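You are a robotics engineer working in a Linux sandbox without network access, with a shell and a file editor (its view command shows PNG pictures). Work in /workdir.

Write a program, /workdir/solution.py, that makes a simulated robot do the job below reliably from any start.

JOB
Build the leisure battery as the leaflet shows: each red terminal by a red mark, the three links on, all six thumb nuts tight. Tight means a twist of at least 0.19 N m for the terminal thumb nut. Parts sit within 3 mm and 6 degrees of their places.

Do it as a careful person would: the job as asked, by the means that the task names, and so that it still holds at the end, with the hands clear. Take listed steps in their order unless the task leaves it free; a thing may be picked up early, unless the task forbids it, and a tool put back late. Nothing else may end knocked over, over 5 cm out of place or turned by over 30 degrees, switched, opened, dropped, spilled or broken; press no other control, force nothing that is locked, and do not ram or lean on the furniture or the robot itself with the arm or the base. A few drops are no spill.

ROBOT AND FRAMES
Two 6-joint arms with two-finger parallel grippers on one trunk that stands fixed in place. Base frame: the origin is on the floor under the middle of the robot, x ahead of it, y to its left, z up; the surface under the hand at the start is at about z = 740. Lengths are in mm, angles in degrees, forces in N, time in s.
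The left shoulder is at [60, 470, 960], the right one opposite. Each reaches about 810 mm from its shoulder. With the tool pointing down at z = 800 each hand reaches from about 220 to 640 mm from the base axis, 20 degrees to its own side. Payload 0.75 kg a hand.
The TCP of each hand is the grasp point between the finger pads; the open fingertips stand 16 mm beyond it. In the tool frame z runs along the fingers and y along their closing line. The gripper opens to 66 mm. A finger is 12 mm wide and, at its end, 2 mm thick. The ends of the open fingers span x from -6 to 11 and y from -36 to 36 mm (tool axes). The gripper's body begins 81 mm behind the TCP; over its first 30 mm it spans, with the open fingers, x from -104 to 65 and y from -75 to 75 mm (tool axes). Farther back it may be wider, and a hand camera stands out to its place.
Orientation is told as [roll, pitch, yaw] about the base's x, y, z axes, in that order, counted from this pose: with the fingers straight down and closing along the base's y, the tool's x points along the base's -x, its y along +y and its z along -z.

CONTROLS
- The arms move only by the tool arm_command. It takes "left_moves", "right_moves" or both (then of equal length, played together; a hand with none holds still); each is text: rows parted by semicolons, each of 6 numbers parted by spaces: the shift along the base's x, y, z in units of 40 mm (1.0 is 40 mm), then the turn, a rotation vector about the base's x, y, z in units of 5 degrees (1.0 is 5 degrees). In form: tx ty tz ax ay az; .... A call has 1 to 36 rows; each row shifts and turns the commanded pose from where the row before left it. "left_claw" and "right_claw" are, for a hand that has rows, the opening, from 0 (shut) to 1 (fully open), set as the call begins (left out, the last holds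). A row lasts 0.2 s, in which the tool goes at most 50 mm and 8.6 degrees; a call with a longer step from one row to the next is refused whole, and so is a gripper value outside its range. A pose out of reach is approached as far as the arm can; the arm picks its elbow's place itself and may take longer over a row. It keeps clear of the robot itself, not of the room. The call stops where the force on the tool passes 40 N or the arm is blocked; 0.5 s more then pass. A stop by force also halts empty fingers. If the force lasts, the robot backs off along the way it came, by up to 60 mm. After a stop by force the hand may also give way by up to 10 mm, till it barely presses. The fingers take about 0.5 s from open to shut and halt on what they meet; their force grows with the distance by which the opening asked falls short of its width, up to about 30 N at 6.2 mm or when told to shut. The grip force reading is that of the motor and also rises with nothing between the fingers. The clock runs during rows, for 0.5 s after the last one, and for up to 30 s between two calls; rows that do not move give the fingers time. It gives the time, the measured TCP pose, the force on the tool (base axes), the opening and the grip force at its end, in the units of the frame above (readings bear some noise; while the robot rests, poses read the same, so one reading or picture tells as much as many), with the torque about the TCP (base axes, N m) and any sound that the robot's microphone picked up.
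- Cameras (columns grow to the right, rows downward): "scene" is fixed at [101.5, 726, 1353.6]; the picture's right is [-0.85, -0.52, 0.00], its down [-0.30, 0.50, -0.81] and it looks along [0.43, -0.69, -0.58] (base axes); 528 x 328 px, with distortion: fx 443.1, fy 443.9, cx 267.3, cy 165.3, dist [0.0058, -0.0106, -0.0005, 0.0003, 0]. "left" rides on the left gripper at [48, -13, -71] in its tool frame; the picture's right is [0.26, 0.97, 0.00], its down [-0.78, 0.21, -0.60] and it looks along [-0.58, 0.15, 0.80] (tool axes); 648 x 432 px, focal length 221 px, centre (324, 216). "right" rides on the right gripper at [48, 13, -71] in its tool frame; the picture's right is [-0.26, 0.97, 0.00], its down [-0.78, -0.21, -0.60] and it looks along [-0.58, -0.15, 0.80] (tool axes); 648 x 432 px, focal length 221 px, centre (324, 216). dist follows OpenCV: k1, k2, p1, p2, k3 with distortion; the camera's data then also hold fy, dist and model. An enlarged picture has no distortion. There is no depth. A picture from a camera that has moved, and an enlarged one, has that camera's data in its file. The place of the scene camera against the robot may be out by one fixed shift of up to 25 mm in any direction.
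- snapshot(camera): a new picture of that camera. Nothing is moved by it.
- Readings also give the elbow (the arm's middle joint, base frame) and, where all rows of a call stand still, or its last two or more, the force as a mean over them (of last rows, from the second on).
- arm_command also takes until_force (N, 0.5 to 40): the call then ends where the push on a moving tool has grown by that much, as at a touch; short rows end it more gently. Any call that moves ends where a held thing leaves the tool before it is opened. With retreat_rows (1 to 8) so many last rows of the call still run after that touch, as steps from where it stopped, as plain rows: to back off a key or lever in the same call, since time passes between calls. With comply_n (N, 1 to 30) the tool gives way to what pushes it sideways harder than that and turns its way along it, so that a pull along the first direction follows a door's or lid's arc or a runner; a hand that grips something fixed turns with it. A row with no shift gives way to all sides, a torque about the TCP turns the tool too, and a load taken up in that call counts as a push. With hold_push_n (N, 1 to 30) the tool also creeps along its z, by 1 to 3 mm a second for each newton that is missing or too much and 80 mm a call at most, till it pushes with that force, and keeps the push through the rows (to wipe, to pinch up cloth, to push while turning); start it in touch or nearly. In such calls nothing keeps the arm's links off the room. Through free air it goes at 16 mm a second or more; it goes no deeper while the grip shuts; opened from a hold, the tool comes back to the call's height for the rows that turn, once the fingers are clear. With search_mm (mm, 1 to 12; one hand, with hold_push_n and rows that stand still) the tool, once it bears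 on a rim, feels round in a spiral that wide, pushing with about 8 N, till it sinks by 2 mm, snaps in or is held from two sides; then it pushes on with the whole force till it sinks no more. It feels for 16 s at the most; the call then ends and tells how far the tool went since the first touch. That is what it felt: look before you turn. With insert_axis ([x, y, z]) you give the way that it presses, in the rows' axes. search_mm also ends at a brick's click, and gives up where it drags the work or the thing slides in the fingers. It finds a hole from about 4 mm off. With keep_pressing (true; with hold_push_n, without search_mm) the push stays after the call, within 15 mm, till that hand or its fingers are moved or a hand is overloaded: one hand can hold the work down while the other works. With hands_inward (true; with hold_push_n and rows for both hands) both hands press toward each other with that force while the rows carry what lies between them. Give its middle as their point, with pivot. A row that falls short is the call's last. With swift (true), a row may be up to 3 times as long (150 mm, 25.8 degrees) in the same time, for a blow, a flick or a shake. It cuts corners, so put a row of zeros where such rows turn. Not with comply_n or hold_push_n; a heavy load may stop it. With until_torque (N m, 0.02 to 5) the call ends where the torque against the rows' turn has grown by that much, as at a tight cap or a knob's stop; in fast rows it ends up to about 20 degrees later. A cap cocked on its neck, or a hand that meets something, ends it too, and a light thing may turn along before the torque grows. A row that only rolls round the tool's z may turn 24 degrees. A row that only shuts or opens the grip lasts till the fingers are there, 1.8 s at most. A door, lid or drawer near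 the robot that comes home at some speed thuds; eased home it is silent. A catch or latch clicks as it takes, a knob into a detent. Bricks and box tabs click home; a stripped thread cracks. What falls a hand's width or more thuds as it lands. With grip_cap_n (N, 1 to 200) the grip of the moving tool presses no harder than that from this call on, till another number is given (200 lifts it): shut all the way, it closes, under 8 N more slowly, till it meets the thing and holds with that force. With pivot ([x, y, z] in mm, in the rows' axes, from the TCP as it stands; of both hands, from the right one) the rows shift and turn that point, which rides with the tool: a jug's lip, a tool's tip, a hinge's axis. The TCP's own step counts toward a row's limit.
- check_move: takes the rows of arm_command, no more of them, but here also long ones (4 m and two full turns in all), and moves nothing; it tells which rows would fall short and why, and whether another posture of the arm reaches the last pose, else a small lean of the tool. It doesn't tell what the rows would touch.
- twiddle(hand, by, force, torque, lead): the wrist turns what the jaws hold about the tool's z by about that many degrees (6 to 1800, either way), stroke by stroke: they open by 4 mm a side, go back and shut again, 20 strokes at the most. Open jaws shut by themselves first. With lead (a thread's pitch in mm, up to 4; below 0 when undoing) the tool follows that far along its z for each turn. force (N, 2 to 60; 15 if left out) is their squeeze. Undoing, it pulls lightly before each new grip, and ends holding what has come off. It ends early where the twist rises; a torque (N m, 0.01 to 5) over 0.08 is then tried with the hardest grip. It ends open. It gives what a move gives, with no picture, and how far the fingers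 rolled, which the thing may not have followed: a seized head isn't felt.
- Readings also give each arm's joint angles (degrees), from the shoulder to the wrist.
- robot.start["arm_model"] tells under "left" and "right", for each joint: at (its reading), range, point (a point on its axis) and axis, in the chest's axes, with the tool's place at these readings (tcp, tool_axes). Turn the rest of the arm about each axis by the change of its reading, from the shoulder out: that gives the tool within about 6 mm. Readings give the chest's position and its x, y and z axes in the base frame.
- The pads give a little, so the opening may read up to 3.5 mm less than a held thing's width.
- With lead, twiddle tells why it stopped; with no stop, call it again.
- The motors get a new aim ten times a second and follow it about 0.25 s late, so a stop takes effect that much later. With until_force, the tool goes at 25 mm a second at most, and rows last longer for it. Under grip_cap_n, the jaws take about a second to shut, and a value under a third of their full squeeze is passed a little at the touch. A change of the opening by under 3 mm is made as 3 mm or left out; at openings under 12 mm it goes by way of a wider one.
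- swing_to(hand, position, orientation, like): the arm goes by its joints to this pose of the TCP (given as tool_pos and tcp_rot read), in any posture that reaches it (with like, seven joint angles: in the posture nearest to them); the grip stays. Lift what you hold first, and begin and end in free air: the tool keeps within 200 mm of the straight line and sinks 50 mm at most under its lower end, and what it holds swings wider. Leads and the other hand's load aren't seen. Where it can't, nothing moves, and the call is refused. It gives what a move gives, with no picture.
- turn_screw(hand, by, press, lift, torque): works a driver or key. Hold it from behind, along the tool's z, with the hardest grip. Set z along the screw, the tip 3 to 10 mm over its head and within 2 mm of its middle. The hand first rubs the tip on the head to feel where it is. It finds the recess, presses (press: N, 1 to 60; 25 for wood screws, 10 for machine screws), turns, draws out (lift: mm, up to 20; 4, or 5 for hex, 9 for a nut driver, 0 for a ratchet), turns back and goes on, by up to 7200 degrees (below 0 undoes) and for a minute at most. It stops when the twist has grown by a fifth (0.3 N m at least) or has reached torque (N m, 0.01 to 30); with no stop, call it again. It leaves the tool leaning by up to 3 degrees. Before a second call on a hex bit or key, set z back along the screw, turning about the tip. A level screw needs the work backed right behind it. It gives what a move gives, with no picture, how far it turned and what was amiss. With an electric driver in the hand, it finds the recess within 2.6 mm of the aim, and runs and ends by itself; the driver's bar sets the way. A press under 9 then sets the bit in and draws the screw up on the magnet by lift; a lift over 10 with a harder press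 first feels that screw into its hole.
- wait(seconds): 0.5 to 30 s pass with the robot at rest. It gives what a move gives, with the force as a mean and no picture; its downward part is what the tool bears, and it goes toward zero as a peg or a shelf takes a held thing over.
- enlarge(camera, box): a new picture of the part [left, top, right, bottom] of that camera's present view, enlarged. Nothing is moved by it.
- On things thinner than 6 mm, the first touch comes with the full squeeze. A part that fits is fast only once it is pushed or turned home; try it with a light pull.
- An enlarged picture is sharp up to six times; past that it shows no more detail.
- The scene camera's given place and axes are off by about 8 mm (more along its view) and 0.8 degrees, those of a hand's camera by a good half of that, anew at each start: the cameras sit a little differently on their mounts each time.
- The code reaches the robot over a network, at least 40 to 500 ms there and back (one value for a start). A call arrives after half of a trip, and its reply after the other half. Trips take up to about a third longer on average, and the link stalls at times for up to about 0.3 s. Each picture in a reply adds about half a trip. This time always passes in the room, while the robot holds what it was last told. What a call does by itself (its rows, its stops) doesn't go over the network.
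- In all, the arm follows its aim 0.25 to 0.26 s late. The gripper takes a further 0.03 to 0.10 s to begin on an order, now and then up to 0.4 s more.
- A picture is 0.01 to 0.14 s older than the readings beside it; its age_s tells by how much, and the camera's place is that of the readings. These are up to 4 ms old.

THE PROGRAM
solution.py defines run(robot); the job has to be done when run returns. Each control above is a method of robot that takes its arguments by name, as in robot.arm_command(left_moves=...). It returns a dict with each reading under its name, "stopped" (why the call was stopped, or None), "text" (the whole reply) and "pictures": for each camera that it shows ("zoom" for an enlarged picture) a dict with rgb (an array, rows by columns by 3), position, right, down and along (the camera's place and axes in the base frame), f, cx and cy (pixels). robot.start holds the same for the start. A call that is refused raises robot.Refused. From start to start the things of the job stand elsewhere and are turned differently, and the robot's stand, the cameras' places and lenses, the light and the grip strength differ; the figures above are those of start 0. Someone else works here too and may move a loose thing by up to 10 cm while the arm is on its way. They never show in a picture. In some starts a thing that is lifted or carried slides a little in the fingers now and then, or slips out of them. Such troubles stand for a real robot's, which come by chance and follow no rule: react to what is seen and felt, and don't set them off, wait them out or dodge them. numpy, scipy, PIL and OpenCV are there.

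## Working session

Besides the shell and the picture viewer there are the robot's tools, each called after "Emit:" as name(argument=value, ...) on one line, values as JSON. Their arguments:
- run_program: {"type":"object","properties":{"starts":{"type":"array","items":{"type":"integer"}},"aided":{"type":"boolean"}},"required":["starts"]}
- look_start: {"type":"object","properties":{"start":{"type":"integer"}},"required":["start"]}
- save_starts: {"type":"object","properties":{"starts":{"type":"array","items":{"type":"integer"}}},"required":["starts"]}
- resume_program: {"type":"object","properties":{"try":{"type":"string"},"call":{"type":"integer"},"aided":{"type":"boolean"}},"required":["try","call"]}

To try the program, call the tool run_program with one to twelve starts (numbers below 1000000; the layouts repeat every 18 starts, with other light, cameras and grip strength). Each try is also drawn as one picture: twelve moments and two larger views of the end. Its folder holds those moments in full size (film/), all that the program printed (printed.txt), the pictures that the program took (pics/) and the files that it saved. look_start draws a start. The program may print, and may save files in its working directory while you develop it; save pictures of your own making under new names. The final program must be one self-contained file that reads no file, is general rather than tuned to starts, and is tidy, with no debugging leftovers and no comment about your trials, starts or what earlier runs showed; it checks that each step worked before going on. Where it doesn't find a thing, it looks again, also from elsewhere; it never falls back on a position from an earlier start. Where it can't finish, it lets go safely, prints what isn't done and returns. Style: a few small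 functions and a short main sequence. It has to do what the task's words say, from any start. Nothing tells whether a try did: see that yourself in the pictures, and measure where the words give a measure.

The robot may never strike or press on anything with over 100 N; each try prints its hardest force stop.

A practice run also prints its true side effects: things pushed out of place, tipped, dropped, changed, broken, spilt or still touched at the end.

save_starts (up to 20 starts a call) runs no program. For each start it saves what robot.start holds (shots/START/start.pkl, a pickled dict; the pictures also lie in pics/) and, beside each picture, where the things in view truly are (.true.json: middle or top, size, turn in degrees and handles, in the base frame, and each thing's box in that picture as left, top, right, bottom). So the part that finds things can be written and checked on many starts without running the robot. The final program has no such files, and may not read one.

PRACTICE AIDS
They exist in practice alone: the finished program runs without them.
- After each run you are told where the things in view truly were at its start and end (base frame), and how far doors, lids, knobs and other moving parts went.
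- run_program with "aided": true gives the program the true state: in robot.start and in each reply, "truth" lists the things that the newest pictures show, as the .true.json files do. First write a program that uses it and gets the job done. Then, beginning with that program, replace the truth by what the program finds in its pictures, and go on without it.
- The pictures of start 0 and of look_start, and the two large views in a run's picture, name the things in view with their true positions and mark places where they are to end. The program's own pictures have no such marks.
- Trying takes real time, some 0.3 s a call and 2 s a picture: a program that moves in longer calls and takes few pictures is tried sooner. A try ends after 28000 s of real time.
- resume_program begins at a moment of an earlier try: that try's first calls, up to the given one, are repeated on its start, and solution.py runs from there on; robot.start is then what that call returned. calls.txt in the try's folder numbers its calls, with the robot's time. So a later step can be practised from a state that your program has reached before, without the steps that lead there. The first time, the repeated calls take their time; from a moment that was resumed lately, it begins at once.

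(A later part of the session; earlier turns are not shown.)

```bash
cd /workdir; cat src/b_shapes.py src/c_vision.py
```

```text
# ---------------------------------------------------------------- shapes of the parts

TINTS = {"light": (1 / 3, 1 / 3, 1 / 3), "red": (0.8, -1.2, 0.4), "blue": (-1, 0, 1), "green": (-0.5, 1, -0.5),
         "yellow": (0.2, 0.8, -1), "white": (0, 0, 1), "any": (0, 0, 0)}
TINTS.update({"not " + name: tuple(-v for v in weights) for name, weights in list(TINTS.items())})
FAR, NEAR = 1, -1
BAY_X = (-87.0, -41.0, 5.0, 51.0)
RIM, FLOOR, STUD_Y, WASHER = 45.0, 7.0, 28.0, 91.0


def line(a, b, inward, tint, count, shows=0):
    """Edge samples as rows: point, direction, inward normal, what the inside has more of, and from which side
    it shows (FAR, NEAR or 0 for both)."""
    a, b = np.array(a, float), np.array(b, float)
    along = (b - a) / np.linalg.norm(b - a)
    return [np.r_[a + (b - a) * s, along, inward, TINTS[tint], shows] for s in (np.arange(count) + 1) / (count + 1)]


def oblong(x, y, z, size, tint, counts, shows=0):
    w, l = size[0] / 2, size[1] / 2
    return [row for s in (-1, 1) for row in
            line((x - w, y + s * l, z), (x + w, y + s * l, z), (0, -s, 0), tint, counts[0], shows)
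            + line((x + s * w, y - l, z), (x + s * w, y + l, z), (-s, 0, 0), tint, counts[1], shows)]


def circle(x, y, z, radius, tint, count, shows=0):
    angles = np.arange(count) * 2 * np.pi / count
    return [np.r_[x + radius * c, y + radius * s, z, -s, c, 0, -c, -s, 0, TINTS[tint], shows]
            for c, s in zip(np.cos(angles), np.sin(angles))]


def block(x, y, size, low, high):
    return [x - size[0] / 2, y - size[1] / 2, low], [x + size[0] / 2, y + size[1] / 2, high]


class Shape:
    """Edges to fit, blocks that fill it, and a patch to spot it by: place, tint, radius, least rough score."""

    def __init__(self, name, edges, blocks=(), key=None, turns=360):
        self.name, self.kind, self.key, self.turns = name, name.split()[-1], key, turns
        self.edges, self.blocks = np.array(edges), np.array(blocks, float).reshape(-1, 2, 3)
        self.middle = self.edges[:, :3].mean(0) * UP
        self.heavy = self.kind in ("case", "cell")


def case_shape():
    edges = oblong(0, 0, RIM, (228, 118), "blue", (18, 9), FAR) + oblong(95, 0, RIM + 3, (28, 90), "green", (4, 12))
    for bay, x in enumerate(BAY_X):
        red = STUD_SIDE[bay]
        edges += oblong(x, 0, RIM, (41.2, 91.2), "not light", (4, 8))
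        edges += oblong(x, 52.5 * red, RIM, (26, 9), "red", (5, 2))
        edges += oblong(x, -52.5 * red, RIM, (26, 9), "not light", (3, 1))
    blocks = [block(0, 0, (228, 118), 0, RIM), block(95, 0, (14, 50), RIM, 49.5)]
    return Shape("case", edges, blocks, ((95, 0, RIM + 3), "green", 30, 0.025))


def cell_shape(name, cap):
    """A cell with its red terminal at +y; cap is the side (+1, -1 or 0) whose terminal is capped."""
    edges = oblong(0, 0, 78.2, (39.6, 89.7), "blue", (7, 16), FAR) + circle(0, 0, 95.1, 8.05, "light", 24, FAR)
    blocks = [block(0, 0, (39.6, 89.7), 0, 78.2), block(0, 0, (15, 15), 0, 95.1)]
    for side, tint, radius in ((1, "red", 12), (-1, "not white", 10.5)):
        y = STUD_Y * side
        edges += circle(0, y, 83.4, 14.05, tint, 26, FAR) + circle(0, y, 80.9, 14.05, tint, 26, NEAR)
        edges += circle(0, y, 99.9, radius, tint, 20, FAR) if side == cap else circle(0, y, 84, 8.1, "white", 24)
        blocks += [block(0, y, (1.8 * radius,) * 2, 0, 99.9) if side == cap else block(0, y, (6, 6), 0, 98)]
    return Shape(name, edges, blocks, ((0, STUD_Y, 95 if cap == 1 else 83), "red", 14, 0.08))


def link_shape():
    edges = oblong(0, 0, 2.3, (65.5, 17.4), "any", (18, 5)) + oblong(0, 0, 11.3, (15.7, 17.8), "yellow", (7, 7), FAR)
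    edges += oblong(0, 0, 2.8, (16, 17.8), "yellow", (0, 7))
    edges += circle(-23, 0, 2.3, -4.2, "any", 14, FAR) + circle(23, 0, 2.3, -4.2, "any", 14, FAR)
    return Shape("link", edges, [block(0, 0, (66, 18), 0, 2.3), block(0, 0, (15.7, 17.8), 0, 11.3)],
                 ((0, 0, 12), "yellow", 9, 0.06), 180)


def nut_shape():
    edges = circle(0, 0, 22, 12.55, "any", 40) + circle(0, 0, 22, 3.17, "not light", 20)
    return Shape("nut", edges, [block(0, 0, (24, 24), 0, 22)], ((0, 0, 22), "not light", 3.2, 0.085), 1)


def joined(parts, bare=()):
    """One shape of several, given as (shape, pose) and spotted by the last; those in bare only hide what lies behind."""
    edges = [np.c_[apply(pose, s.edges[:, :3]), s.edges[:, 3:6] @ pose[:3, :3].T, s.edges[:, 6:9] @ pose[:3, :3].T,
                   s.edges[:, 9:]] for s, pose in parts]
    blocks = [np.sort(apply(pose, s.blocks), axis=1) for s, pose in [*parts, *bare]]
    (first, _), (last, pose) = parts[0], parts[-1]
    return Shape(first.name, np.vstack(edges), np.vstack(blocks), (apply(pose, last.key[0]), *last.key[1:3], first.key[3]))


def finger_shape(gap):
    edges = []
    for s in (1, -1):
        y = gap / 2 - 0.06
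        near, outer, far = (8.5, s * y, 16), (8.5, s * (y + 1.64), 16), (-1.45, s * y, 16)
        edges += line(near, far, (0, 0.7 * s, -0.7), "not light", 6) + line(near, outer, -UP, "not light", 1)
        edges += line(outer, (13.65, s * (y + 13.22), -10), (-1, 0, 0), "not light", 14)
        edges += line(far, (-10.6, s * (y + 2.49), -10), (0, s, 0), "not light", 14)
    return Shape("fingers", edges)


STUD_SIDE = (1, -1, 1, -1)
CASE, LINK, NUT = case_shape(), link_shape(), nut_shape()
MINUS_CELL, LINK_CELL, PLUS_CELL = cell_shape("minus cell", -1), cell_shape("link cell", 0), cell_shape("plus cell", 1)
CELLS = (MINUS_CELL, LINK_CELL, PLUS_CELL)
FINGER = np.array([(9.5, -0.7, 17), (9.5, 3, 17), (-2.5, -0.7, 17), (-2.5, 3, 17), (15, 14, -10), (-12, 2, -10),
                   (23, 38, -52), (23, 5, -52), (-32, 5, -60), (-32, 45, -60)])


# ---------------------------------------------------------------- seeing

class View:
    """A picture of a hand camera, with the joint readings at which it was taken."""

    def __init__(self, arm, picture):
        self.arm, self.gap = arm, arm.gap
        self.rgb = cv2.GaussianBlur(np.asarray(picture["rgb"], np.float32) / 255, (0, 0), 0.7)
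        self.f, self.centre = picture["f"], np.array([picture["cx"], picture["cy"]]) - 0.5
        axes = np.array([picture["right"], picture["down"], picture["along"]]).T
        camera = frame(picture["position"], Rotation.from_matrix(axes).as_matrix())
        self.joints = arm.solve(camera @ inv(arm.told_mount))
        self.refresh()

    def follow(self, bias):
        self.tool = self.arm.forward(self.joints + bias)
        self.camera = self.tool @ self.arm.mount
        self.to_camera = inv(self.camera)

    def refresh(self):
        """Takes in the arm's present camera mount and joint bias, and marks what the fingers leave clear."""
        self.follow(self.arm.bias)
        self.clear = np.zeros(self.rgb.shape[:2], np.uint8)
        self.clear[3:-3, 3:-3] = 1
        for s in (1, -1):
            corners = self.pixels(apply(self.tool, (FINGER + (0, self.gap / 2, 0)) * (1, s, 1)))
            cv2.fillConvexPoly(self.clear, cv2.convexHull(np.round(corners).astype(np.int32)), 0)

    def pixels(self, points):
        p = apply(self.to_camera, points)
        return p[..., :2] / np.maximum(p[..., 2:], 1.0) * self.f + self.centre

    def sample(self, image, pixels):
        flat = np.clip(pixels, -5, 5000).reshape(-1, pixels.shape[-2], 2).astype(np.float32)
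        values = cv2.remap(image, flat, None, cv2.INTER_LINEAR)
        return values.reshape(pixels.shape[:-1] + image.shape[2:])

    def hidden(self, points, things):
        """Which points lie behind the blocks of the things, given as (shape, pose)."""
        hit = np.zeros(len(points), bool)
        for shape, pose in things:
            start, eye = apply(inv(pose), points)[:, None], apply(inv(pose), self.camera[:3, 3])
            a = (shape.blocks[:, 0] + 0.05 - start) / (eye - start + 1e-9)
            b = (shape.blocks[:, 1] - 0.05 - start) / (eye - start + 1e-9)
            enter, leave = np.minimum(a, b).max(2), np.maximum(a, b).min(2)
            hit |= ((leave > np.maximum(enter, 0)) & (enter < 1)).any(1)
        return hit

    def visible(self, shape, pose, others=()):
        points, inward = apply(pose, shape.edges[:, :3]), shape.edges[:, 6:9] @ pose[:3, :3].T
        rays = self.camera[:3, 3] - points
        far_side = (rays * inward).sum(1) > 0.02 * np.linalg.norm(rays, axis=1)
        seen = (self.sample(self.clear, self.pixels(points)) > 0) & (shape.edges[:, 12] != np.where(far_side, NEAR, FAR))
        return seen & ~self.hidden(points, [(shape, pose), *others]) & (rays @ pose[:3, 2] > 0)

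    def from_above(self, image, height, corner, size, grain=1.0):
        """The picture laid out on a level plane: rows run along x, columns along y."""
        plane = np.array([[0, grain, corner[0]], [grain, 0, corner[1]], [0, 0, height], [0, 0, 1]])
        lens = np.array([[self.f, 0, self.centre[0]], [0, self.f, self.centre[1]], [0, 0, 1]])
        warp = lens @ self.to_camera[:3] @ plane
        laid = cv2.warpPerspective(image, warp, size[::-1], flags=cv2.INTER_LINEAR | cv2.WARP_INVERSE_MAP)
        rows, columns = np.ogrid[:size[0], :size[1]]
        laid[warp[2, 0] * columns + warp[2, 1] * rows + warp[2, 2] < 10] = 0
        return laid


def contrast(change, tints):
    """How strongly a colour change across each edge agrees with what the edge should show."""
    return np.where(tints.any(-1), (change * tints).sum(-1), np.linalg.norm(change, axis=-1) * 0.6)


def seek_edges(view, edges, pose, reach):
    """Looks across each edge, reach mm either way. Gives found pixels, normals, offsets and strengths."""
    at, ahead, inside = (view.pixels(apply(pose, edges[:, :3] + d))
                         for d in (0, 0.1 * edges[:, 3:6], 0.1 * edges[:, 6:9]))
    normal = (ahead - at)[:, ::-1] * (1, -1)
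    normal /= np.linalg.norm(normal, axis=1, keepdims=True) + 1e-9
    scale = ((inside - at) * normal).sum(1) * 10
    normal *= np.sign(scale)[:, None]
    step = np.maximum(0.5, reach * abs(scale) / 5)
    ticks = np.arange(-8, 9)
    colours = view.sample(view.rgb, at[:, None] + (normal * step[:, None])[:, None] * ticks[:, None])
    strength = contrast(colours[:, 4:] + colours[:, 3:-1] - colours[:, 1:-3] - colours[:, :-4], edges[:, None, 9:12]) / 2
    best = np.argmax((strength * np.exp(-0.5 * (ticks[2:-2] / 5) ** 2))[:, 1:-1], axis=1) + 1
    a, b, c = (strength[np.arange(len(best)), best + k] for k in (-1, 0, 1))
    offset = (best - 6 + np.clip(0.5 * (a - c) / np.minimum(a - 2 * b + c, -1e-9), -1, 1)) * step
    return at + normal * offset[:, None], normal, offset / step, b


def settle(view, edges, pose, reach, prior):
    """Moves the pose so that the edges lie on those in the picture; prior gives further residuals and slopes."""
    found, normal, _, strength = seek_edges(view, edges, pose, reach)
    for _ in range(4):
        points = apply(pose, edges[:, :3])
        p = apply(view.to_camera, points)
        miss = ((view.pixels(points) - found) * normal).sum(1)
        push = np.c_[normal, -(normal * p[:, :2]).sum(1) / p[:, 2]] * view.f / p[:, 2:] @ view.to_camera[:3, :3]
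        slopes = np.c_[push, np.radians(np.cross(points - pose[:3, 3], push))]
        spread = np.maximum(0.4, reach * view.f / p[:, 2] / 3)
        weight = (strength > 0.02) / (1 + (miss / spread) ** 2) / (2 * spread) ** 2
        extra, extra_slopes = prior(pose)
        matrix = slopes.T * weight @ slopes + extra_slopes.T @ extra_slopes + 1e-3 * np.eye(6)
        change = -np.linalg.solve(matrix, slopes.T @ (weight * miss) + extra_slopes.T @ extra)
        pose = frame(pose[:3, 3] + change[:3], turn(change[3:]) @ pose[:3, :3])
    return pose


def standing(view, guess, lean=2.5, height=8.0):
    """Prior: the thing stands on the same plane as the guess, within what the arm's bias may be off."""
    wrist, axis = apply(view.tool, (0, 0, -HAND)), guess[:3, 2]

    def prior(pose):
        up, lever = pose[:3, 2], wrist - pose[:3, 3]
        tip = np.degrees(np.cross(axis, up))
        slopes = np.zeros((5, 6))
        slopes[:3, 3:] = (np.eye(3) - np.outer(axis, axis)) / lean
        slopes[3] = np.r_[-up, np.radians(np.cross(up, lever))] / height
        slopes[4, 3:] = axis / 15
        rise, yaw = up @ lever - axis @ (wrist - guess[:3, 3]), yaw_of(inv(guess) @ pose)
        return np.r_[tip / lean, rise / height, yaw / 15], slopes
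    return prior


def match(view, shape, pose, others=()):
    """The share of the edges in view that the picture bears out, and how many are in view."""
    edges = shape.edges[view.visible(shape, pose, others)]
    if len(edges) < 12:
        return 0.0, len(edges)
    _, _, offset, strength = seek_edges(view, edges, pose, 1.8)
    return float(np.mean((abs(offset) < 1.8) & (strength > 0.03))), len(edges)


def fit(view, shape, pose, prior, reaches=(4, 2.5, 1.5, 0.8), others=()):
    for reach in reaches:
        edges = shape.edges[view.visible(shape, pose, others)]
        if len(edges) < 12:
            break
        pose = settle(view, edges, pose, reach, prior)
    return pose


def rough_scores(view, edges, poses, width):
    """For many poses at once: how well the colours on both sides of the edges agree with the shape."""
    sides = [view.pixels(np.einsum("nij,kj->nki", poses[:, :3, :3], edges[:, :3] + s * width * edges[:, 6:9])
                         + poses[:, None, :3, 3]) for s in (1, -1)]
    seen = (view.sample(view.clear, sides[0]) > 0) & (view.sample(view.clear, sides[1]) > 0)
    agreement = contrast(view.sample(view.rgb, sides[0]) - view.sample(view.rgb, sides[1]), edges[:, 9:12])
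    return (np.clip(agreement, -0.1, 0.25) * seen).sum(1) / (seen.sum(1) + 0.2 * len(edges))


def seeds(view, shape, middle, radius):
    """Places near the middle where the key patch of the shape seems to be, the likeliest first."""
    (_, _, height), tint, size, least = shape.key
    grain = size / 4
    corner = np.asarray(middle) - radius - 4 * size
    cells = (int(2 * (radius + 4 * size) / grain),) * 2
    laid = view.from_above(view.rgb @ np.float32(TINTS[tint]), TABLE + height, corner, cells, grain)
    seen = view.from_above(view.clear, TABLE + height, corner, cells, grain).astype(np.float32)
    inner, outer = (cv2.GaussianBlur(laid * seen, (0, 0), s) / (cv2.GaussianBlur(seen, (0, 0), s) + 1e-3)
                    for s in (2.5, 6))
    response = (inner - outer) * seen
    peaks = np.argwhere((response == cv2.dilate(response, np.ones((9, 9)))) & (response > least * 0.4))
    places = [corner + p * grain for p in sorted(peaks, key=lambda p: -response[tuple(p)])]
    return [p for p in places if np.linalg.norm(p - middle) < radius][:30]


class Sighting:
    """A shape fitted in a view."""

    def __init__(self, view, shape, pose, others=()):
        self.view, self.shape, self.in_camera = view, shape, view.to_camera @ pose
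        self.share, self.count = match(view, shape, pose, others)
        self.score = (self.share - 0.72) * self.count
        self.sure = self.share > 0.75 and self.count > min(0.35 * len(shape.edges), 70)

    @property
    def pose(self):
        return self.view.camera @ self.in_camera

    @property
    def footing(self):
        """Where it stands on the table, going by its bearing alone."""
        eye, top = self.view.camera[:3, 3], apply(self.pose, self.shape.middle)
        x, y, _ = eye + (top - eye) * (TABLE + self.shape.middle[2] - eye[2]) / (top[2] - eye[2])
        return upright(x, y, yaw_of(self.pose))


def spot(view, shape, middle, radius, others=(), lean=2.5):
    """The things of that shape that stand on the table near the middle, the surest first."""
    key, _, size, least = shape.key
    width, found = float(np.clip(size / 5, 1.5, 4)), []
    nudges = np.array([(0, 0), (1, 1), (1, -1), (-1, 1), (-1, -1)]) * width * 0.8
    tries = np.array([shift(*n) @ spin(z=yaw) @ shift(-key[0], -key[1])
                      for yaw in range(0, shape.turns, 5) for n in nudges])
    for seed in seeds(view, shape, middle, radius + np.hypot(*key[:2])):
        poses = upright(*seed) @ tries
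        scores = rough_scores(view, shape.edges[::3], poses, width)
        if scores.max() > least:
            guess = poses[np.argmax(scores)]
            reaches = np.array([2.5, 1.6, 1, 0.6, 0.4]) * width
            found.append(Sighting(view, shape, fit(view, shape, guess, standing(view, guess, lean), reaches, others), others))
    return sorted((s for s in found if s.sure), key=lambda s: -s.score)


def track(view, shape, guess, others=(), lean=2.5, height=8.0):
    """Fits the shape where it should be; if it is not quite there, from a ring of places around that."""
    prior, wide, found = standing(view, guess, lean, height), min(np.ptp(shape.edges[:, 0]) / 8, 8.0), []
    for x, y, reach in [(0, 0, 2.5), *product((0, wide, -wide), (0, wide, -wide), [wide])]:
        pose = fit(view, shape, shift(x, y) @ guess, prior, (reach, 0.6 * reach, 2, 1.2, 0.7), others)
        found.append(Sighting(view, shape, pose, others))
        if found[-1].share > 0.88:
            break
    return max(found, key=lambda s: (s.share - 0.5) * s.count)


def calibrate(arm, views):
    """Finds where the camera sits on the hand from the outline of the fingertips in pictures of one framing."""
    view = views[0]
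    kept, view.rgb = view.rgb, np.max([v.rgb for v in views], axis=0)
    view.clear[:] = 1
    edges, start = finger_shape(view.gap).edges, view.tool
    offsets = np.mgrid[-13:14:1.3, -10:11:1.3, -18:19:2.5].reshape(3, -1).T
    poses = np.array([view.camera @ frame(d) @ inv(arm.mount) for d in offsets])
    pose = poses[np.argmax(rough_scores(view, edges, poses, 0.9))]

    def prior(guess):
        return turn_of(guess[:3, :3] @ start[:3, :3].T) / 0.4, np.c_[np.zeros((3, 3)), np.eye(3) / 0.4]
    for reach in (1.5, 1.0, 0.6, 0.4):
        pose = settle(view, edges, pose, reach, prior)
    if np.mean(abs(seek_edges(view, edges, pose, 0.5)[2]) < 2) < 0.8:
        raise Trouble("the %s camera does not see its fingertips" % arm.side)
    arm.mount, view.rgb = inv(pose) @ view.camera, kept


def look(arm, points=None):
    """Takes a picture with the arm's camera, enlarged to frame the points if any are given."""
    if points is None:
        return View(arm, arm.robot.snapshot(camera=arm.side)["pictures"][arm.side])
    p = apply(inv(arm.pose @ arm.mount), points)
    pixels = np.clip(p[:, :2] / np.maximum(p[:, 2:], 1) * 221 + (324, 216), 0, (648, 432))
    low, high = pixels.min(0), pixels.max(0)
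    half = np.array([3, 2]) * int(np.clip(np.ceil(max((high - low) / (6, 4))), 27, 108))
    middle = np.clip(np.round((low + high) / 2), half, (648, 432) - half).astype(int)
    box = [int(v) for v in (*(middle - half), *(middle + half))]
    return View(arm, arm.robot.enlarge(camera=arm.side, box=box)["pictures"]["zoom"])


def group(sightings, radius):
    """Sorts sightings into those of one and the same thing, the surest first, one to a view."""
    groups = []
    for s in sorted(sightings, key=lambda s: -s.score):
        at = s.footing
        near = [g for g in groups if g[0][0].shape.kind == s.shape.kind
                and (apart(g[0][1], at) < radius or s.shape.kind == "case")]
        if not near:
            groups.append([(s, at)])
            continue
        nearest = min(near, key=lambda g: apart(g[0][1], at))
        if all(other.view is not s.view for other, _ in nearest):
            nearest.append((s, at))
    return [[s for s, _ in g] for g in groups]


def tune(arms, views, groups):
    """Finds the joint biases with which the things stand level on the table, and in one place from all views."""
    def misses(biases):
        for arm, bias in zip(arms, biases.reshape(-1, 6)):
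            arm.bias = arm.usual_bias = bias
        for view in views:
            view.follow(view.arm.bias)
        out = [biases / np.tile([1, 1, 1.5, 2.5, 2.5, 3], len(arms))]
        for sightings in groups:
            places = np.array([s.footing[:2, 3] for s in sightings])
            out.append((places - places.mean(0)).ravel() / 2.5)
            for s in sightings:
                pose, grain = s.pose, s.in_camera[2, 3] / s.view.f
                doubt = grain * {"case": 1, "cell": 3}.get(s.shape.kind, 12)
                out.append(np.r_[np.degrees(pose[:2, 2]) / (0.4 * doubt), (pose[2, 3] - TABLE) / (2 * doubt)])
        return np.concatenate(out)
    misses(optimize.least_squares(misses, np.concatenate([a.bias for a in arms]), loss="cauchy", max_nfev=15).x)


def level(sighting, height=TABLE):
    """Corrects the arm's joint bias so that the thing seen stands upright at that height."""
    view, doubt = sighting.view, np.diag([0, 0.4, 0.6, 1, 1, 0])

    def miss(bias):
        view.follow(bias)
        return np.r_[sighting.pose[:2, 2] * 500, sighting.pose[2, 3] - height]
    bias = view.arm.usual_bias
    slopes = np.array([miss(bias + row * 0.1) - miss(bias) for row in doubt]).T * 10
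    view.arm.bias = bias - doubt @ np.linalg.pinv(slopes) @ miss(bias)
    view.follow(view.arm.bias)
```

```bash
cd /workdir; cat src/d_bench.py src/e_hands.py
```

```text
# ---------------------------------------------------------------- what is on the table

GRID, CORNER, CELLS_ACROSS = 4.0, np.array([60.0, -720.0]), (200, 380)
PLATE_EDGE, PLATE_HEIGHT = 180.0, 86.0
WANTED = {CASE: 1, MINUS_CELL: 1, LINK_CELL: 2, PLUS_CELL: 1, LINK: 3, NUT: 6}
LOOKOUTS = (((250, 370, 1060, 0, 3), (250, 130, 1060, 0, 3), (410, 130, 1040, 0, -8), (470, 350, 1060, 0, -8)),
            ((330, 480, 1040, 0, 0), (300, 250, 1000, 150, 0), (260, 60, 1000, 0, 8), (400, 70, 1000, -35, -10),
             (480, 220, 1000, -30, -10), (540, 420, 1020, 0, -10)))


class Thing:
    """A thing of the job; home is where it was last taken from, seat its pose in the case once it is there."""

    def __init__(self, shape, pose):
        self.shape, self.pose, self.home, self.seat = shape, pose, pose, None

    def corners(self, margin=0.0):
        low, high = self.shape.blocks[:, 0].min(0) - margin, self.shape.blocks[:, 1].max(0) + margin
        return apply(self.pose, list(product(*zip(low, high))))


def grid_index(points):
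    index = np.round((np.asarray(points)[..., :2] - CORNER) / GRID).astype(int)
    return tuple(np.moveaxis(np.clip(index, 0, np.array(CELLS_ACROSS) - 1), -1, 0))


def fill(image, corners, value):
    return cv2.fillConvexPoly(image, cv2.convexHull(np.round(corners).astype(np.int32)), value)


def covered(points):
    """The part of the map that lies within the outline round the points."""
    return fill(np.zeros(CELLS_ACROSS, np.uint8), (points[:, 1::-1] - CORNER[::-1]) / GRID, 1) > 0


def wood(view):
    red, green, blue = np.moveaxis(view.rgb, -1, 0) + 1e-3
    return (red > 0.3) & (green > 0.66 * red) & (green < 1.03 * red) & (blue > 0.3 * red) & (blue < 0.84 * red)


class Bench:
    """The arms, the things of the job, where the table is bare, and the part of it that is safe to use."""

    def __init__(self, robot):
        self.arms = self.left, self.right = Arm(robot, "left"), Arm(robot, "right")
        self.things, self.case, self.surveys = [], None, 0
        self.bare, self.usable = np.zeros((2, *CELLS_ACROSS), bool)

    def loose(self, kind=None):
        return [t for t in self.things if t.seat is None and kind in (None, t.shape.kind)]

    def seated(self):
        return [t for t in self.things if t.seat is not None]

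    def battery(self, without=None):
        """The case with all that sits in it, as one shape."""
        parts = [(t.shape, t.seat) for t in self.seated() if t is not without]
        return joined([(CASE, np.eye(4))] + [p for p in parts if p[0].heavy], [p for p in parts if not p[0].heavy])

    def note(self, thing, pose):
        thing.pose = pose
        for part in self.seated():
            part.pose = self.case.pose @ part.seat

    def park(self, arm, claw=None):
        if arm.pose[2, 3] < 950:
            arm.move(shift(z=960 - arm.pose[2, 3]) @ arm.pose, step=45)
        arm.move(upright(300, 420 * arm.sign, 0, 1070) @ DOWN, step=45, claw=claw)

    def look_round(self, arm, lookouts):
        """Takes a wide and an enlarged picture from each lookout, which lie a little elsewhere at each survey."""
        wide, near = [], []
        aside = shift(15 * np.sin(2 * self.surveys), 25 * np.sin(3.9 * self.surveys))
        for x, y, z, yaw, pitch in lookouts:
            arm.move(aside @ upright(x, y * arm.sign, yaw * arm.sign, z) @ spin(y=pitch) @ DOWN, step=45)
            wide.append(look(arm))
            near.append(look(arm, apply(arm.pose @ arm.mount, [(-160, -215, 221), (160, 0, 221)])))
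        self.park(arm)
        if arm.mount is arm.told_mount:
            calibrate(arm, wide)
        for view in wide + near:
            view.refresh()
        return wide + near

    def survey(self):
        """Looks the table over with both hands, from further places if something is missing."""
        views, sightings, shapes = [], [], (self.battery(), *CELLS, LINK, NUT)
        for arm in self.arms:
            arm.bias = arm.usual_bias
            self.park(arm, 66)
        for lookouts in LOOKOUTS:
            for view in self.look_round(self.left, lookouts) + self.look_round(self.right, lookouts):
                views.append(view)
                sightings += [s for shape in shapes for s in spot(view, shape, (420, view.camera[1, 3]), 380)]
            for radius in () if self.case else (45, 25, 15):
                tune(self.arms, views, group(sightings, radius))
            things = self.identify(group(sightings, 15))
            if len(things) == sum(WANTED.values()):
                break
        self.surveys += 1
        if not things:
            raise Trouble("the case is not to be seen")
        self.things, self.case = things, things[0]
        self.note(self.case, self.case.pose)
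        self.map_table(views)
        DBG("survey", self.surveys, len(views), *["%s %.0f %.0f %.0f;" % (t.shape.name, *t.pose[:2, 3], yaw_of(t.pose)) for t in self.loose()], self.left.bias, self.right.bias, bench=self)  #DBG

    def identify(self, groups):
        """The case, what is known to sit in it, and the loose things that stand outside it."""
        groups = sorted(groups, key=lambda g: (g[0].shape.kind != "case", -sum(s.score for s in g)))
        if not groups or groups[0][0].shape.kind != "case":
            return []
        things = [Thing(CASE, groups[0][0].footing), *self.seated()]
        taken = covered(things[0].corners())
        for best, *_ in groups[1:]:
            standing_free = abs(best.pose[2, 3] - TABLE) < 30 and not taken[grid_index(best.footing[:2, 3])]
            if sum(t.shape is best.shape for t in things) < WANTED[best.shape] and best.share > 0.8 and standing_free:
                things.append(Thing(best.shape, best.footing))
        return things

    def map_table(self, views):
        """Bare is the wood that joins up with the places of the things; usable is what of it lies among them."""
        seen, bare = np.zeros((2, *CELLS_ACROSS), np.float32)
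        for view in views:
            clear = view.clear.copy()
            for thing in self.things:
                fill(clear, view.pixels(thing.corners(5)), 0)
            seen += view.from_above(clear, TABLE, CORNER, CELLS_ACROSS, GRID)
            bare += view.from_above(clear * wood(view), TABLE, CORNER, CELLS_ACROSS, GRID)
        distance, nearest = ndimage.distance_transform_edt(seen == 0, return_indices=True)
        places = np.any([covered(t.corners(12)) for t in self.things], axis=0)
        bare = ndimage.binary_closing((bare > 0.55 * seen)[tuple(nearest)] & (distance < 45 / GRID) | places)
        corners = np.vstack([t.corners() for t in self.things])
        among = self.usable | covered(np.array(list(product(*zip(corners.min(0) - 30, corners.max(0) + 30)))))
        bare |= among & ndimage.binary_closing(bare, iterations=3)
        self.bare = ndimage.binary_propagation(places, mask=ndimage.binary_opening(bare, iterations=3) | places)
        self.usable = among & self.bare

    def terrain(self, without=(), margin=5.0):
        """How high things stand over the table, and which thing that is (-1: none of the job).
        What is not bare table may rise as steeply as the leaflet; the robot's own plate borders the table."""
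        inside = ndimage.distance_transform_edt(~self.bare) * GRID
        heights, owners = np.where(self.bare, -20, np.minimum(20 + 1.75 * inside, 270)), np.full(CELLS_ACROSS, -1)
        heights[:int((PLATE_EDGE - CORNER[0]) / GRID) + 1] = PLATE_HEIGHT
        for number, thing in enumerate(self.things):
            top = thing.corners()[:, 2].max() - TABLE
            place = covered(thing.corners(margin)) & (heights < top) & (thing not in without)
            heights[place], owners[place] = top, number
        return heights, owners


# ---------------------------------------------------------------- taking and carrying

TILTS = (0, 15, 25, 35)
CARRY_REACH = 520.0


def hand_points(gap):
    """Points on the outside of the fingers, the gripper's body and the camera, in the tool frame."""
    fingers = [(x, s * (gap / 2 + y), z) for z, xs, thick in
               ((16, (-6, 11), 3), (-10, (-11, 14), 14), (-40, (-22, 0, 21), 32), (-70, (-32, 0, 24), 45))
               for x in xs for y in (0, thick) for s in (1, -1)]
    body = product(np.linspace(-104, 65, 10), np.linspace(-75, 75, 9), (-81, -115))
    return np.array([*fingers, *body, *product((35, 62), (-28, 0, 28), [-63])])


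def depths(heights, points):
    """How deep the points lie in what stands on the table (below zero: by how much they clear it)."""
    return heights[grid_index(points)] + TABLE - points[..., 2]


class Grip:
    """A way to hold a thing. pose is the tool's in the thing's frame: the fingertips at the height tips, the pads
    over the place at; clear is how far the hand has to rise for the fingertips to be over the thing's top."""

    def __init__(self, yaw, tilt, tips, width, opening, clear, at=(0, 0), reach=np.inf):
        pose = spin(z=yaw) @ spin(y=-tilt) @ DOWN
        lowest = apply(pose, [(-3, 0, 16), (9, 0, 16)])[:, 2].min()
        self.pose = frame(np.r_[at - apply(pose, (2.5, 0, 11))[:2], tips - lowest], pose[:3, :3])
        self.width, self.opening, self.clear, self.reach = width, opening, clear, reach
        self.hand, self.awkward = apply(self.pose, hand_points(opening)), tilt + 0.15 * np.hypot(*at)

    def cost(self, arm, pose, heights):
        """How awkward the grip is for that arm on a thing at that pose; infinite where it can't be had."""
        if arm.distance(pose[:3, 3]) > self.reach:
            return np.inf
        tool = pose @ self.pose
        span = max(arm.span(tool), arm.span(shift(z=self.clear + 10) @ tool))
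        depth = depths(heights, apply(pose, self.hand)).max() if span < 590 else np.inf
        if depth > 8:
            return np.inf
        return self.awkward + 8 * max(depth + 6, 0) + max(span - 560, 0) + abs(arm.solve(tool)[5]) / 30


FITTING_GRIPS = {
    "cell": [Grip(yaw, 0, 84.5, 16, 34, 18, reach=CARRY_REACH) for yaw in (90, -90)],
    "link": [Grip(yaw, 0, 2.5, 18, 36, 11) for yaw in (0, 180)],
    "nut": [Grip(yaw, 0, 13.5, 25, 40, 9) for yaw in range(0, 360, 30)]}
MOVING_GRIPS = {
    "case": [Grip(yaw, tilt, 28, 4.8, 32, 20, (x, y))
             for yaw, tilt, x, y in product((90, -90), TILTS, (-64, -18, 28), (-20, 0, 20))]
    + [Grip(yaw, tilt, 28, 13.5, 40, 20, (x, y)) for yaw, tilt, x, y in product((0, 180), TILTS[:3], BAY_X, (-52, 52))],
    "cell": [Grip(yaw, tilt, 45, 40, 66, 57, (0, y)) for yaw, tilt, y in product((90, -90), TILTS, (-25, 0, 25))],
    "link": [Grip(yaw, tilt, 2, 18, 38, 12) for yaw, tilt in product((0, 180), TILTS)]
    + [Grip(yaw, tilt, 4, 16, 36, 10) for yaw, tilt in product((90, -90), TILTS)],
    "nut": [Grip(yaw, tilt, 9, 25, 44, 14) for yaw, tilt in product(range(0, 360, 30), TILTS)]}


def travel(bench, arm, goal, claw=None):
    """Takes the hand to the goal over the top of whatever is in the way, with the other hand out of the way."""
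    other = bench.right if arm is bench.left else bench.left
    if min(apart(other.pose, goal), apart(other.pose, arm.pose)) < 340 and other.pose[1, 3] * other.sign < 400:
        bench.park(other)
    points, start = hand_points(max(arm.gap, claw or 0)), arm.pose
    if arm.load:
        points = np.vstack([points, apply(arm.hold, outline(arm.load.shape))])
    heights = bench.terrain([arm.load], 16)[0]
    way = [arm.forward(q + arm.bias) for q in arm.path(arm.joints, goal, 12)]
    top = max(pose[2, 3] + depths(heights, apply(pose, points)).max() for pose in way) + 20
    top = min(max(top, goal[2, 3], min(start[2, 3], goal[2, 3] + 60)), 1060)
    over = [shift(z=max(top - start[2, 3], 0)) @ start, shift(z=top - goal[2, 3]) @ goal]
    if arm.move(*over, claw=claw) or arm.reach(goal, 4, tries=2):
        raise Trouble("the %s arm was stopped on its way" % arm.side)


def outline(shape):
    """Points round the foot of the shape, about 10 mm apart."""
    corners = Thing(shape, np.eye(4)).corners()[[0, 2, 6, 4]]
    return np.vstack([np.linspace(a, b, int(np.linalg.norm(b - a) / 10) + 2)
                      for a, b in zip(corners, np.roll(corners, 1, 0))])


def locate(bench, arm, thing):
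    """Finds the thing in a close picture and levels the arm's bias on it."""
    view = look(arm, thing.corners(22))
    others = [(t.shape, t.pose) for t in bench.things if t is not thing]
    best = track(view, thing.shape, thing.pose, others, 1.5)
    if best.share < 0.8:
        best = (spot(view, thing.shape, thing.pose[:2, 3], 25, others) or [best])[0]
    DBG("locate", best.shape.name, best.share, best.count, (best.pose - thing.pose)[:3, 3], np.degrees(best.pose[:2, 2]), view=view, items=[(best.shape, best.pose)])  #DBG
    turned = (yaw_of(inv(thing.pose) @ best.pose) + thing.shape.turns / 2) % thing.shape.turns - thing.shape.turns / 2
    if best.share < 0.75 or best.count < 25 or abs(turned) > 25:
        raise Trouble("the %s is not where it was" % thing.shape.name)
    if thing.shape in CELLS and max(match(view, shape, best.pose, others)[0] for shape in CELLS) > best.share + 0.03:
        raise Trouble("that is not the %s" % thing.shape.name)
    level(best)
    bench.note(thing, upright(*best.footing[:2, 3], yaw_of(thing.pose) + turned))


def take(bench, arm, thing, grip):
    """Closes the fingers on the thing, aiming by two close pictures."""
    travel(bench, arm, shift(z=grip.clear + 25) @ thing.pose @ grip.pose, claw=grip.opening + 16)
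    locate(bench, arm, thing)
    arm.reach(shift(z=grip.clear + 5) @ thing.pose @ grip.pose, 2, tries=2, claw=grip.opening)
    locate(bench, arm, thing)
    stopped = arm.reach(thing.pose @ grip.pose, 1.2, (0, 0, 12), tries=4, step=10)
    stopped = stopped or abs((inv(thing.pose @ grip.pose) @ arm.pose)[2, 3]) > 4 or arm.grasp(0)
    DBG("grasp", thing.shape.name, arm.gap, arm.squeeze, (inv(thing.pose @ grip.pose) @ arm.pose)[:3, 3])  #DBG
    if stopped or not -4 < arm.gap - grip.width < 3:
        grip.awkward += 10
        raise Trouble("the fingers missed the %s" % thing.shape.name)
    arm.load, arm.grip, arm.hold, thing.home = thing, grip, inv(arm.pose) @ thing.pose, thing.pose


def pick(bench, arm, thing, grip):
    take(bench, arm, thing, grip)
    arm.move(shift(z=20) @ arm.pose, step=10, weight=float(thing.shape.heavy))


def let_go(arm):
    """Opens the fingers and lifts them clear of what they held."""
    arm.load, arm.weight = None, 0.0
    arm.grasp(arm.grip.opening)
    arm.move(shift(z=arm.grip.clear + 20) @ arm.pose, step=15)


def put(bench, arm, pose):
    """Stands the held thing on the table at that pose."""
    thing = arm.load
    travel(bench, arm, shift(z=20) @ pose @ inv(arm.hold))
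    view = look(arm, apply(arm.pose @ arm.hold, 1.5 * outline(thing.shape) + thing.shape.middle))
    held = track(view, thing.shape, view.tool @ arm.hold, lean=6, height=4)
    DBG("put", held.share, held.count, (inv(arm.hold) @ inv(view.tool) @ held.pose)[:3, 3], lean_of(held.pose), view=view, items=[(held.shape, held.pose)])  #DBG
    if held.sure:
        arm.hold = inv(view.tool) @ held.pose
    arm.move(shift(z=5) @ pose @ inv(arm.hold), step=8)
    arm.move(shift(z=-4) @ pose @ inv(arm.hold), step=4, weight=0.0)
    bench.note(thing, pose)
    let_go(arm)


def drag(bench, arm, thing, grip, way):
    """Slides the thing over the table by that way."""
    goal = shift(*way) @ thing.pose
    take(bench, arm, thing, grip)
    for _ in range(4):
        arm.move(goal @ inv(arm.hold), step=8)
        DBG("drag", (arm.pose @ arm.hold - goal)[:3, 3], arm.gap, np.array(arm.reply[arm.side + "_contact_force"]))  #DBG
        if apart(arm.pose @ arm.hold, goal) < 8:
            break
    reached = arm.pose @ arm.hold
    bench.note(thing, upright(*reached[:2, 3], yaw_of(reached)))
    let_go(arm)
    locate(bench, arm, thing)
```

```bash
cd /workdir; cat src/f_plan.py src/g_build.py
```

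```text
# ---------------------------------------------------------------- making room and bringing things within reach

HANDOVER = np.array([340.0, -10.0])


def ranked_grips(arms, grips, pose, heights):
    """The arms and grips that can take a thing at that pose, as (cost, arm, grip), the handiest first."""
    options = [(grip.cost(arm, pose, heights), arm, grip) for arm in arms for grip in grips]
    return sorted((o for o in options if o[0] < np.inf), key=lambda o: o[0])


def too_far(bench, thing, pose, limit=CARRY_REACH):
    """Whether the left arm could not bear a cell at the thing's place, or over one of its bays."""
    places = [(x, 0, 0) for x in BAY_X] if thing is bench.case else [(0, 0, 0)]
    return thing.shape.heavy and bench.left.distance(apply(pose, places)).max() > limit


def free_places(bench, thing, reserved):
    """Poses on the usable table where the thing has room all round, the nearest first."""
    free = bench.usable & ~reserved & (bench.terrain([thing], 10)[0] < 0)
    room, edge = ndimage.distance_transform_edt(free) * GRID, outline(thing.shape)
    places = CORNER + np.argwhere(room[::3, ::3] > 10 + abs(edge[:, :2]).max(0).min()) * 3 * GRID
    for place in sorted(places, key=lambda p: np.linalg.norm(p - thing.pose[:2, 3])):
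        for turned in [0] if thing.shape is NUT else (0, 30, -30, 60, -60, 90):
            pose = upright(*place, yaw_of(thing.pose) + turned)
            if room[grid_index(apply(pose, edge))].min() > 10 and not too_far(bench, thing, pose, CARRY_REACH - 12):
                yield pose


def plan_carry(bench, thing, reserved=np.False_, for_fitting=False):
    """The arm, grip and free place with which to set the thing aside or, for fitting, near the left arm."""
    kind, heights = thing.shape.kind, bench.terrain([thing], 12)[0]
    grips = (FITTING_GRIPS if thing.shape.heavy else MOVING_GRIPS).get(kind, ())
    options = ranked_grips(bench.arms, grips, thing.pose, bench.terrain([thing])[0])[:10]
    least, best = np.inf, None
    for pose in free_places(bench, thing, reserved) if options else ():
        total, reach = apart(pose, thing.pose) / 30, bench.left.distance(pose[:3, 3])
        if total + options[0][0] + 8 > least:
            break
        if for_fitting and reach > 640:
            continue
        cost, arm, grip = min(((c + g.cost(a, pose, heights), a, g) for c, a, g in options), key=lambda o: o[0])
        if for_fitting and total + cost < least:
            total += min(reach / 5, *(g.cost(bench.left, pose, heights) for g in FITTING_GRIPS[kind]))
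        if total + cost < least:
            least, best = total + cost, (arm, thing, grip, pose)
    return best


def carry(bench, arm, thing, grip, pose):
    DBG("carry", thing.shape.name, arm.side, grip.awkward, thing.pose[:2, 3], pose[:2, 3])  #DBG
    pick(bench, arm, thing, grip)
    put(bench, arm, pose)


def plan_clearing(bench, blockers, swept):
    """How to carry each of the things out of the swept area, or None if they don't all find a place."""
    plans, poses = [], [thing.pose for thing in blockers]
    for thing in blockers:
        plans.append(plan_carry(bench, thing, ndimage.binary_dilation(swept, iterations=3)))
        thing.pose = plans[-1][3] if plans[-1] else thing.pose
    for thing, pose in zip(blockers, poses):
        thing.pose = pose
    return plans if all(plans) else None


def ways_in(bench, thing):
    """Straight slides that bring the thing near the left arm, as (cost, things in the way, area swept, slide)."""
    heights, owners = bench.terrain([thing], 15)
    edge, start = apply(thing.pose, outline(thing.shape)), covered(thing.corners(18))
    options = ranked_grips(bench.arms, MOVING_GRIPS[thing.shape.kind], thing.pose, bench.terrain([thing])[0])
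    for way in np.mgrid[-300:100:12.0, -60:360:12.0, 0:1].reshape(3, -1).T:
        goal = shift(*way) @ thing.pose
        if too_far(bench, thing, goal, CARRY_REACH - 18) or not too_far(bench, thing, goal, CARRY_REACH - 110):
            continue
        usable = [o for o in options[:8] if o[1].span(shift(z=o[2].clear) @ goal @ o[2].pose) < 580]
        for cost, arm, grip in usable[:3] if bench.usable[grid_index(edge + way)].all() else ():
            steps = np.linspace(0 * way, way, int(np.linalg.norm(way) / 14) + 2)[1:, None]
            points = np.vstack([edge, apply(thing.pose, grip.hand)]) + steps
            met = points[(depths(heights, points) > -5) & ~start[grid_index(points)]]
            blockers = [bench.things[k] if k >= 0 else None for k in np.unique(owners[grid_index(met)])]
            if all(t and t.seat is None and t is not bench.case and not too_far(bench, t, t.pose) for t in blockers):
                crowding = max(130 - np.linalg.norm((edge + way)[:, :2] - HANDOVER, axis=1).min(), 0)
                cost += np.linalg.norm(way) / 2 + 100 * len(blockers) + (crowding if thing is bench.case else 0)
                yield cost, blockers, covered(points[points[..., 2] < TABLE + 110]), (arm, thing, grip, way)


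def gather(bench):
    """Hands over or slides the case and the cells that stand too far from the left arm, first clearing their way."""
    for _ in range(10):
        far = [t for t in bench.loose() if too_far(bench, t, t.pose)]
        if not far:
            return
        plan = next(filter(None, (plan_carry(bench, thing) for thing in far)), None)
        if plan:
            carry(bench, *plan)
            continue
        ways = sorted((way for thing in far for way in ways_in(bench, thing)), key=lambda way: way[0])
        plans = ((plan_clearing(bench, blockers, swept), slide) for _, blockers, swept, slide in ways[:600:3])
        clearing, slide = next((plan for plan in plans if plan[0] is not None), (None, None))
        if slide is None:
            break
        DBG("gather", slide[1].shape.name, slide[0].side, slide[2].awkward, slide[2].width, slide[3][:2], len(clearing))  #DBG
        for plan in clearing:
            carry(bench, *plan)
        drag(bench, *slide)
    raise Trouble("the case or a cell stays out of reach")


def fetch(bench, shape, seat):
    """Has the left hand pick up a part of that shape. Gives the seat, turned as suits the wrist."""
    arm = bench.left
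    seats = [seat @ spin(z=turned) for turned in range(0, 360, max(shape.turns, 10))]
    for _ in range(3):
        parts, options = [t for t in bench.loose() if t.shape is shape], []
        if not parts:
            raise Trouble("no loose %s is to be seen" % shape.name)
        for part in parts:
            for cost, _, grip in ranked_grips([arm], FITTING_GRIPS[shape.kind], part.pose, bench.terrain([part])[0]):
                for tool, turned in ((bench.case.pose @ s @ grip.pose, s) for s in seats):
                    if arm.span(tool) < 590 and cost < 60:
                        roll = arm.solve(tool)[5]
                        options.append((cost + abs(roll + 160 if shape is NUT else roll) / 20, part, grip, turned))
        if options:
            cost, part, grip, turned = min(options, key=lambda option: option[0])
            DBG("fetch", part.shape.name, cost, part.pose[:2, 3])  #DBG
            pick(bench, arm, part, grip)
            return turned
        plans = (plan_carry(bench, t, for_fitting=True) for t in sorted(parts, key=lambda t: arm.distance(t.pose[:3, 3])))
        plan = next(filter(None, plans), None)
        if plan:
            carry(bench, *plan)
    raise Trouble("the left hand gets no hold on a %s" % shape.name)


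# ---------------------------------------------------------------- building

TIGHT, WRIST_FRICTION = 0.19, 0.07
NUT_TURNS, WRIST_RANGE = 6.0, 165.0


def compare(bench, arm, part, seat):
    """Looks at the part and the battery together; gives how far the part lies off its seat."""
    case = bench.case
    if arm.load:
        part.pose = arm.pose @ arm.hold
    below = RIM - FLOOR if part.shape.heavy else 0
    around = apply(case.pose @ seat, list(product((-75, 75), (-55, 55), [below])))
    view = look(arm, np.vstack([apply(part.pose, part.shape.edges[:, :3]), around]))
    battery = track(view, bench.battery(part), case.pose, [(part.shape, part.pose)])
    guess = view.tool @ arm.hold if arm.load else battery.pose @ inv(case.pose) @ part.pose
    seen = track(view, part.shape, guess, [(battery.shape, battery.pose)], lean=4 if arm.load else 1, height=4)
    error = inv(battery.pose @ seat) @ seen.pose
    DBG("compare", seen.share, seen.count, battery.share, battery.count, "err", error[:3, 3], turn_of(error[:3, :3]), "case", (battery.pose - case.pose)[:3, 3], "hold", (inv(view.tool) @ seen.pose)[:3, 3], view=view, items=[(seen.shape, seen.pose), (battery.shape, battery.pose)])  #DBG
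    if battery.share < 0.65 or battery.count < 40:
        raise Trouble("the case is not where it was")
    if seen.share < 0.6:
        raise Trouble("the %s is not as it should be" % part.shape.name)
    arm.hold = inv(view.tool) @ seen.pose
    level(battery)
    bench.note(case, battery.footing)
    part.pose = case.pose @ seat @ error
    return apply(error, part.shape.middle) - part.shape.middle


def holding(bench, arm, seat, offset):
    """The tool's pose that has the held part off its seat by that offset, given in the case's axes."""
    return bench.case.pose @ frame(seat[:3, 3]) @ offset @ frame(rotation=seat[:3, :3]) @ inv(arm.hold)


def height_over(bench, arm, seat):
    return (inv(bench.case.pose @ seat) @ arm.pose @ arm.hold)[2, 3]


def lower(bench, arm, seat, end, step, patience=3):
    """Creeps down towards that height over the seat, righting the aim at each step, until the part bears."""
    stalls = 0
    while height_over(bench, arm, seat) > end and stalls < patience:
        height = height_over(bench, arm, seat)
        if arm.move(holding(bench, arm, seat, shift(z=height - step)), step=step):
            break
        stalls = stalls + 1 if height - height_over(bench, arm, seat) < 1 else 0
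        DBG("lower", (inv(bench.case.pose @ seat) @ arm.pose @ arm.hold)[:3, 3], np.array(arm.reply[arm.side + "_contact_force"]))  #DBG


def insert_cell(bench, arm, seat):
    """Dips one corner of the cell into the bay, feels for the walls, rights the cell and lets it down."""
    def at(x, y, z, tipped=0):
        return holding(bench, arm, seat, shift(x, y, RIM - FLOOR + z) @ spin(-3 * tipped, 5 * tipped))
    cell = arm.load
    travel(bench, arm, at(18, 0, 22))
    for attempt in range(6):
        compare(bench, arm, cell, seat)
        arm.reach(at(0, -3, 14, 1), 2, arm.hold[:3, 3], step=10, tries=2)
        compare(bench, arm, cell, seat)
        arm.reach(at(-2.5, -3, 8, 1), 1.5, arm.hold[:3, 3], step=10, tries=2)
        for goal, step in ((at(-2.5, -3, -2, 1), 4), (at(3, 3, -4, 1), 2), (at(1, 1, -16), 3)):
            arm.move(goal, step=step)
        DBG("dip", attempt, height_over(bench, arm, seat) - RIM + FLOOR)  #DBG
        if height_over(bench, arm, seat) < RIM - FLOOR - 8:
            lower(bench, arm, seat, -3, 6, 2)
            if compare(bench, arm, cell, seat)[2] < 2.5:
                DBG("RESULT cell", attempt)  #DBG
                return
        arm.reach(at(3, 0, 16), 4, step=8, tries=3)
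    raise Trouble("the %s does not go into its bay" % cell.shape.name)


def set_on_studs(bench, arm, seat):
    """Lowers the held link or nut onto its studs, lifting it and aiming anew when it lands on their tips."""
    part = arm.load
    start, end, low_enough = (16, -3, 7.5) if part.shape is NUT else (18, 0.5, 3.5)
    travel(bench, arm, holding(bench, arm, seat, shift(z=start + 12)))
    for attempt in range(10):
        compare(bench, arm, part, seat)
        arm.reach(holding(bench, arm, seat, shift(z=start)), 1.5, arm.hold[:3, 3], step=10, tries=2)
        compare(bench, arm, part, seat)
        lower(bench, arm, seat, end, 2.3)
        error = compare(bench, arm, part, seat)
        if error[2] < low_enough and np.hypot(*error[:2]) < 2.8:
            DBG("RESULT", part.shape.name, attempt, error)  #DBG
            return
        arm.reach(holding(bench, arm, seat, shift(z=start + 4)), 3, step=6, tries=3)
    raise Trouble("the %s does not go onto its stud" % part.shape.name)


def regrip(bench, arm, nut):
    """Lets go of the nut, turns the wrist back above it and comes down round it again. Gives the nut's height."""
    def over(height):
        place = apply(bench.case.pose @ nut.seat, (0, 0, height + 16))
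        return upright(*place[:2], yaw_of(arm.pose @ DOWN), place[2]) @ DOWN @ shift(-2.5)
    arm.load = None
    arm.grasp(37)
    arm.roll(-WRIST_RANGE, first=arm.rows([over(33)], 8))
    height = compare(bench, arm, nut, nut.seat)[2]
    arm.move(over(height + 26), step=10)
    arm.reach(over(height + 15.5), 1.3, (0, 0, 12), tries=3, step=6)
    return height


def snug(arm):
    """Turns on by a few degrees at a time until the twist is well over what is asked. Gives the twist felt."""
    felt = [0.0, 0.0]
    while len(felt) < 10 and min(felt[-2:]) < 0.3 and max(felt) < 0.4 and arm.joints[5] < 168 and arm.gap > 22:
        arm.roll(arm.joints[5] + 3)
        felt.append(arm.twist)
    DBG("snug", np.array(felt[2:]) * 100, arm.gap)  #DBG
    return max(np.mean(sorted(felt)[-2:]), max(felt) - 0.08) - WRIST_FRICTION


def tighten(bench, arm, nut):
    """Runs the nut down stroke by stroke, slowly near the end, until it is low and the twist shows it tight."""
    turns, height = 0.0, NUT_TURNS
    if not arm.load:
        travel(bench, arm, shift(z=25) @ nut.pose @ arm.grip.pose, claw=37)
    for stroke in range(16):
        if stroke or not arm.load:
            height = regrip(bench, arm, nut)
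        before, near_end = arm.joints[5], turns > NUT_TURNS - 1.4 or height < 0.3
        stopped = arm.roll(WRIST_RANGE, 10.5 if near_end else 24, [STILL] * 2, claw=0, until_torque=0.15)
        turns += (arm.joints[5] - before) / 360
        DBG("stroke", stroke, height, turns, arm.gap, arm.twist, (inv(bench.case.pose @ nut.seat) @ arm.pose)[:3, 3])  #DBG
        if stopped and snug(arm) > TIGHT:
            DBG("RESULT tight", turns)  #DBG
            return let_go(arm)
    raise Trouble("the nut does not come tight")


def install(bench, shape, seat):
    """Puts a part of that shape on that seat, unless one is there, and checks that it sits."""
    arm = bench.left
    part = next((t for t in bench.seated() if t.shape is shape and apart(t.seat, seat) < 1), None)
    if part is None:
        gather(bench)
        seat = fetch(bench, shape, seat)
        part = arm.load
        (insert_cell if shape.heavy else set_on_studs)(bench, arm, seat)
        part.seat = seat
    if shape is NUT:
        tighten(bench, arm, part)
    elif arm.load:
        let_go(arm)
    else:
        travel(bench, arm, shift(z=50) @ part.pose @ arm.grip.pose, claw=50)
    error = compare(bench, arm, part, part.seat)
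    if abs(error).max() > 3:
        raise Trouble("the %s does not sit right" % shape.name)


def free_hands(bench):
    """Stands what a hand still holds back where it was taken from, and opens both hands."""
    for arm in bench.arms:
        if arm.load and arm.load.seat is None and arm.load is not bench.case:
            arm.move(shift(z=25) @ arm.pose, step=8)
            put(bench, arm, arm.load.home)
        arm.load, arm.weight = None, 0.0
        if arm.pose[2, 3] < 950:
            arm.grasp(max(arm.gap + 12, 34))


STEPS = ([(shape, shift(x, 0, FLOOR) @ spin(z=90 - 90 * side))
          for shape, x, side in zip((MINUS_CELL, LINK_CELL, LINK_CELL, PLUS_CELL), BAY_X, STUD_SIDE)]
         + [(LINK, shift(BAY_X[bay] + 23, STUD_Y * STUD_SIDE[bay], WASHER)) for bay in range(3)]
         + [(NUT, shift(BAY_X[bay + k], STUD_Y * STUD_SIDE[bay], WASHER + 2.5)) for bay in range(3) for k in (0, 1)])


def run(robot):
    robot = TAP(robot)  #DBG
    bench, steps, troubles, lost = Bench(robot), list(STEPS), 0, True
    while steps and troubles < 4:
        try:
            if lost:
                free_hands(bench)
                bench.survey()
            lost = False
            install(bench, *steps[0])
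            steps.pop(0)
            DBG("DONE", len(steps), max(a.reply["t"] for a in bench.arms), save=bench)  #DBG
        except (Trouble, robot.Refused) as trouble:
            print("Looking again:", trouble)
            DBG("TROUBLE", len(steps), trouble)  #DBG
            troubles, lost = troubles + 1, True
    free_hands(bench)
    for arm in bench.arms:
        bench.park(arm, 66)
    print("Not done: " + ", ".join(shape.name for shape, _ in steps) if steps else "The battery is built.")
```

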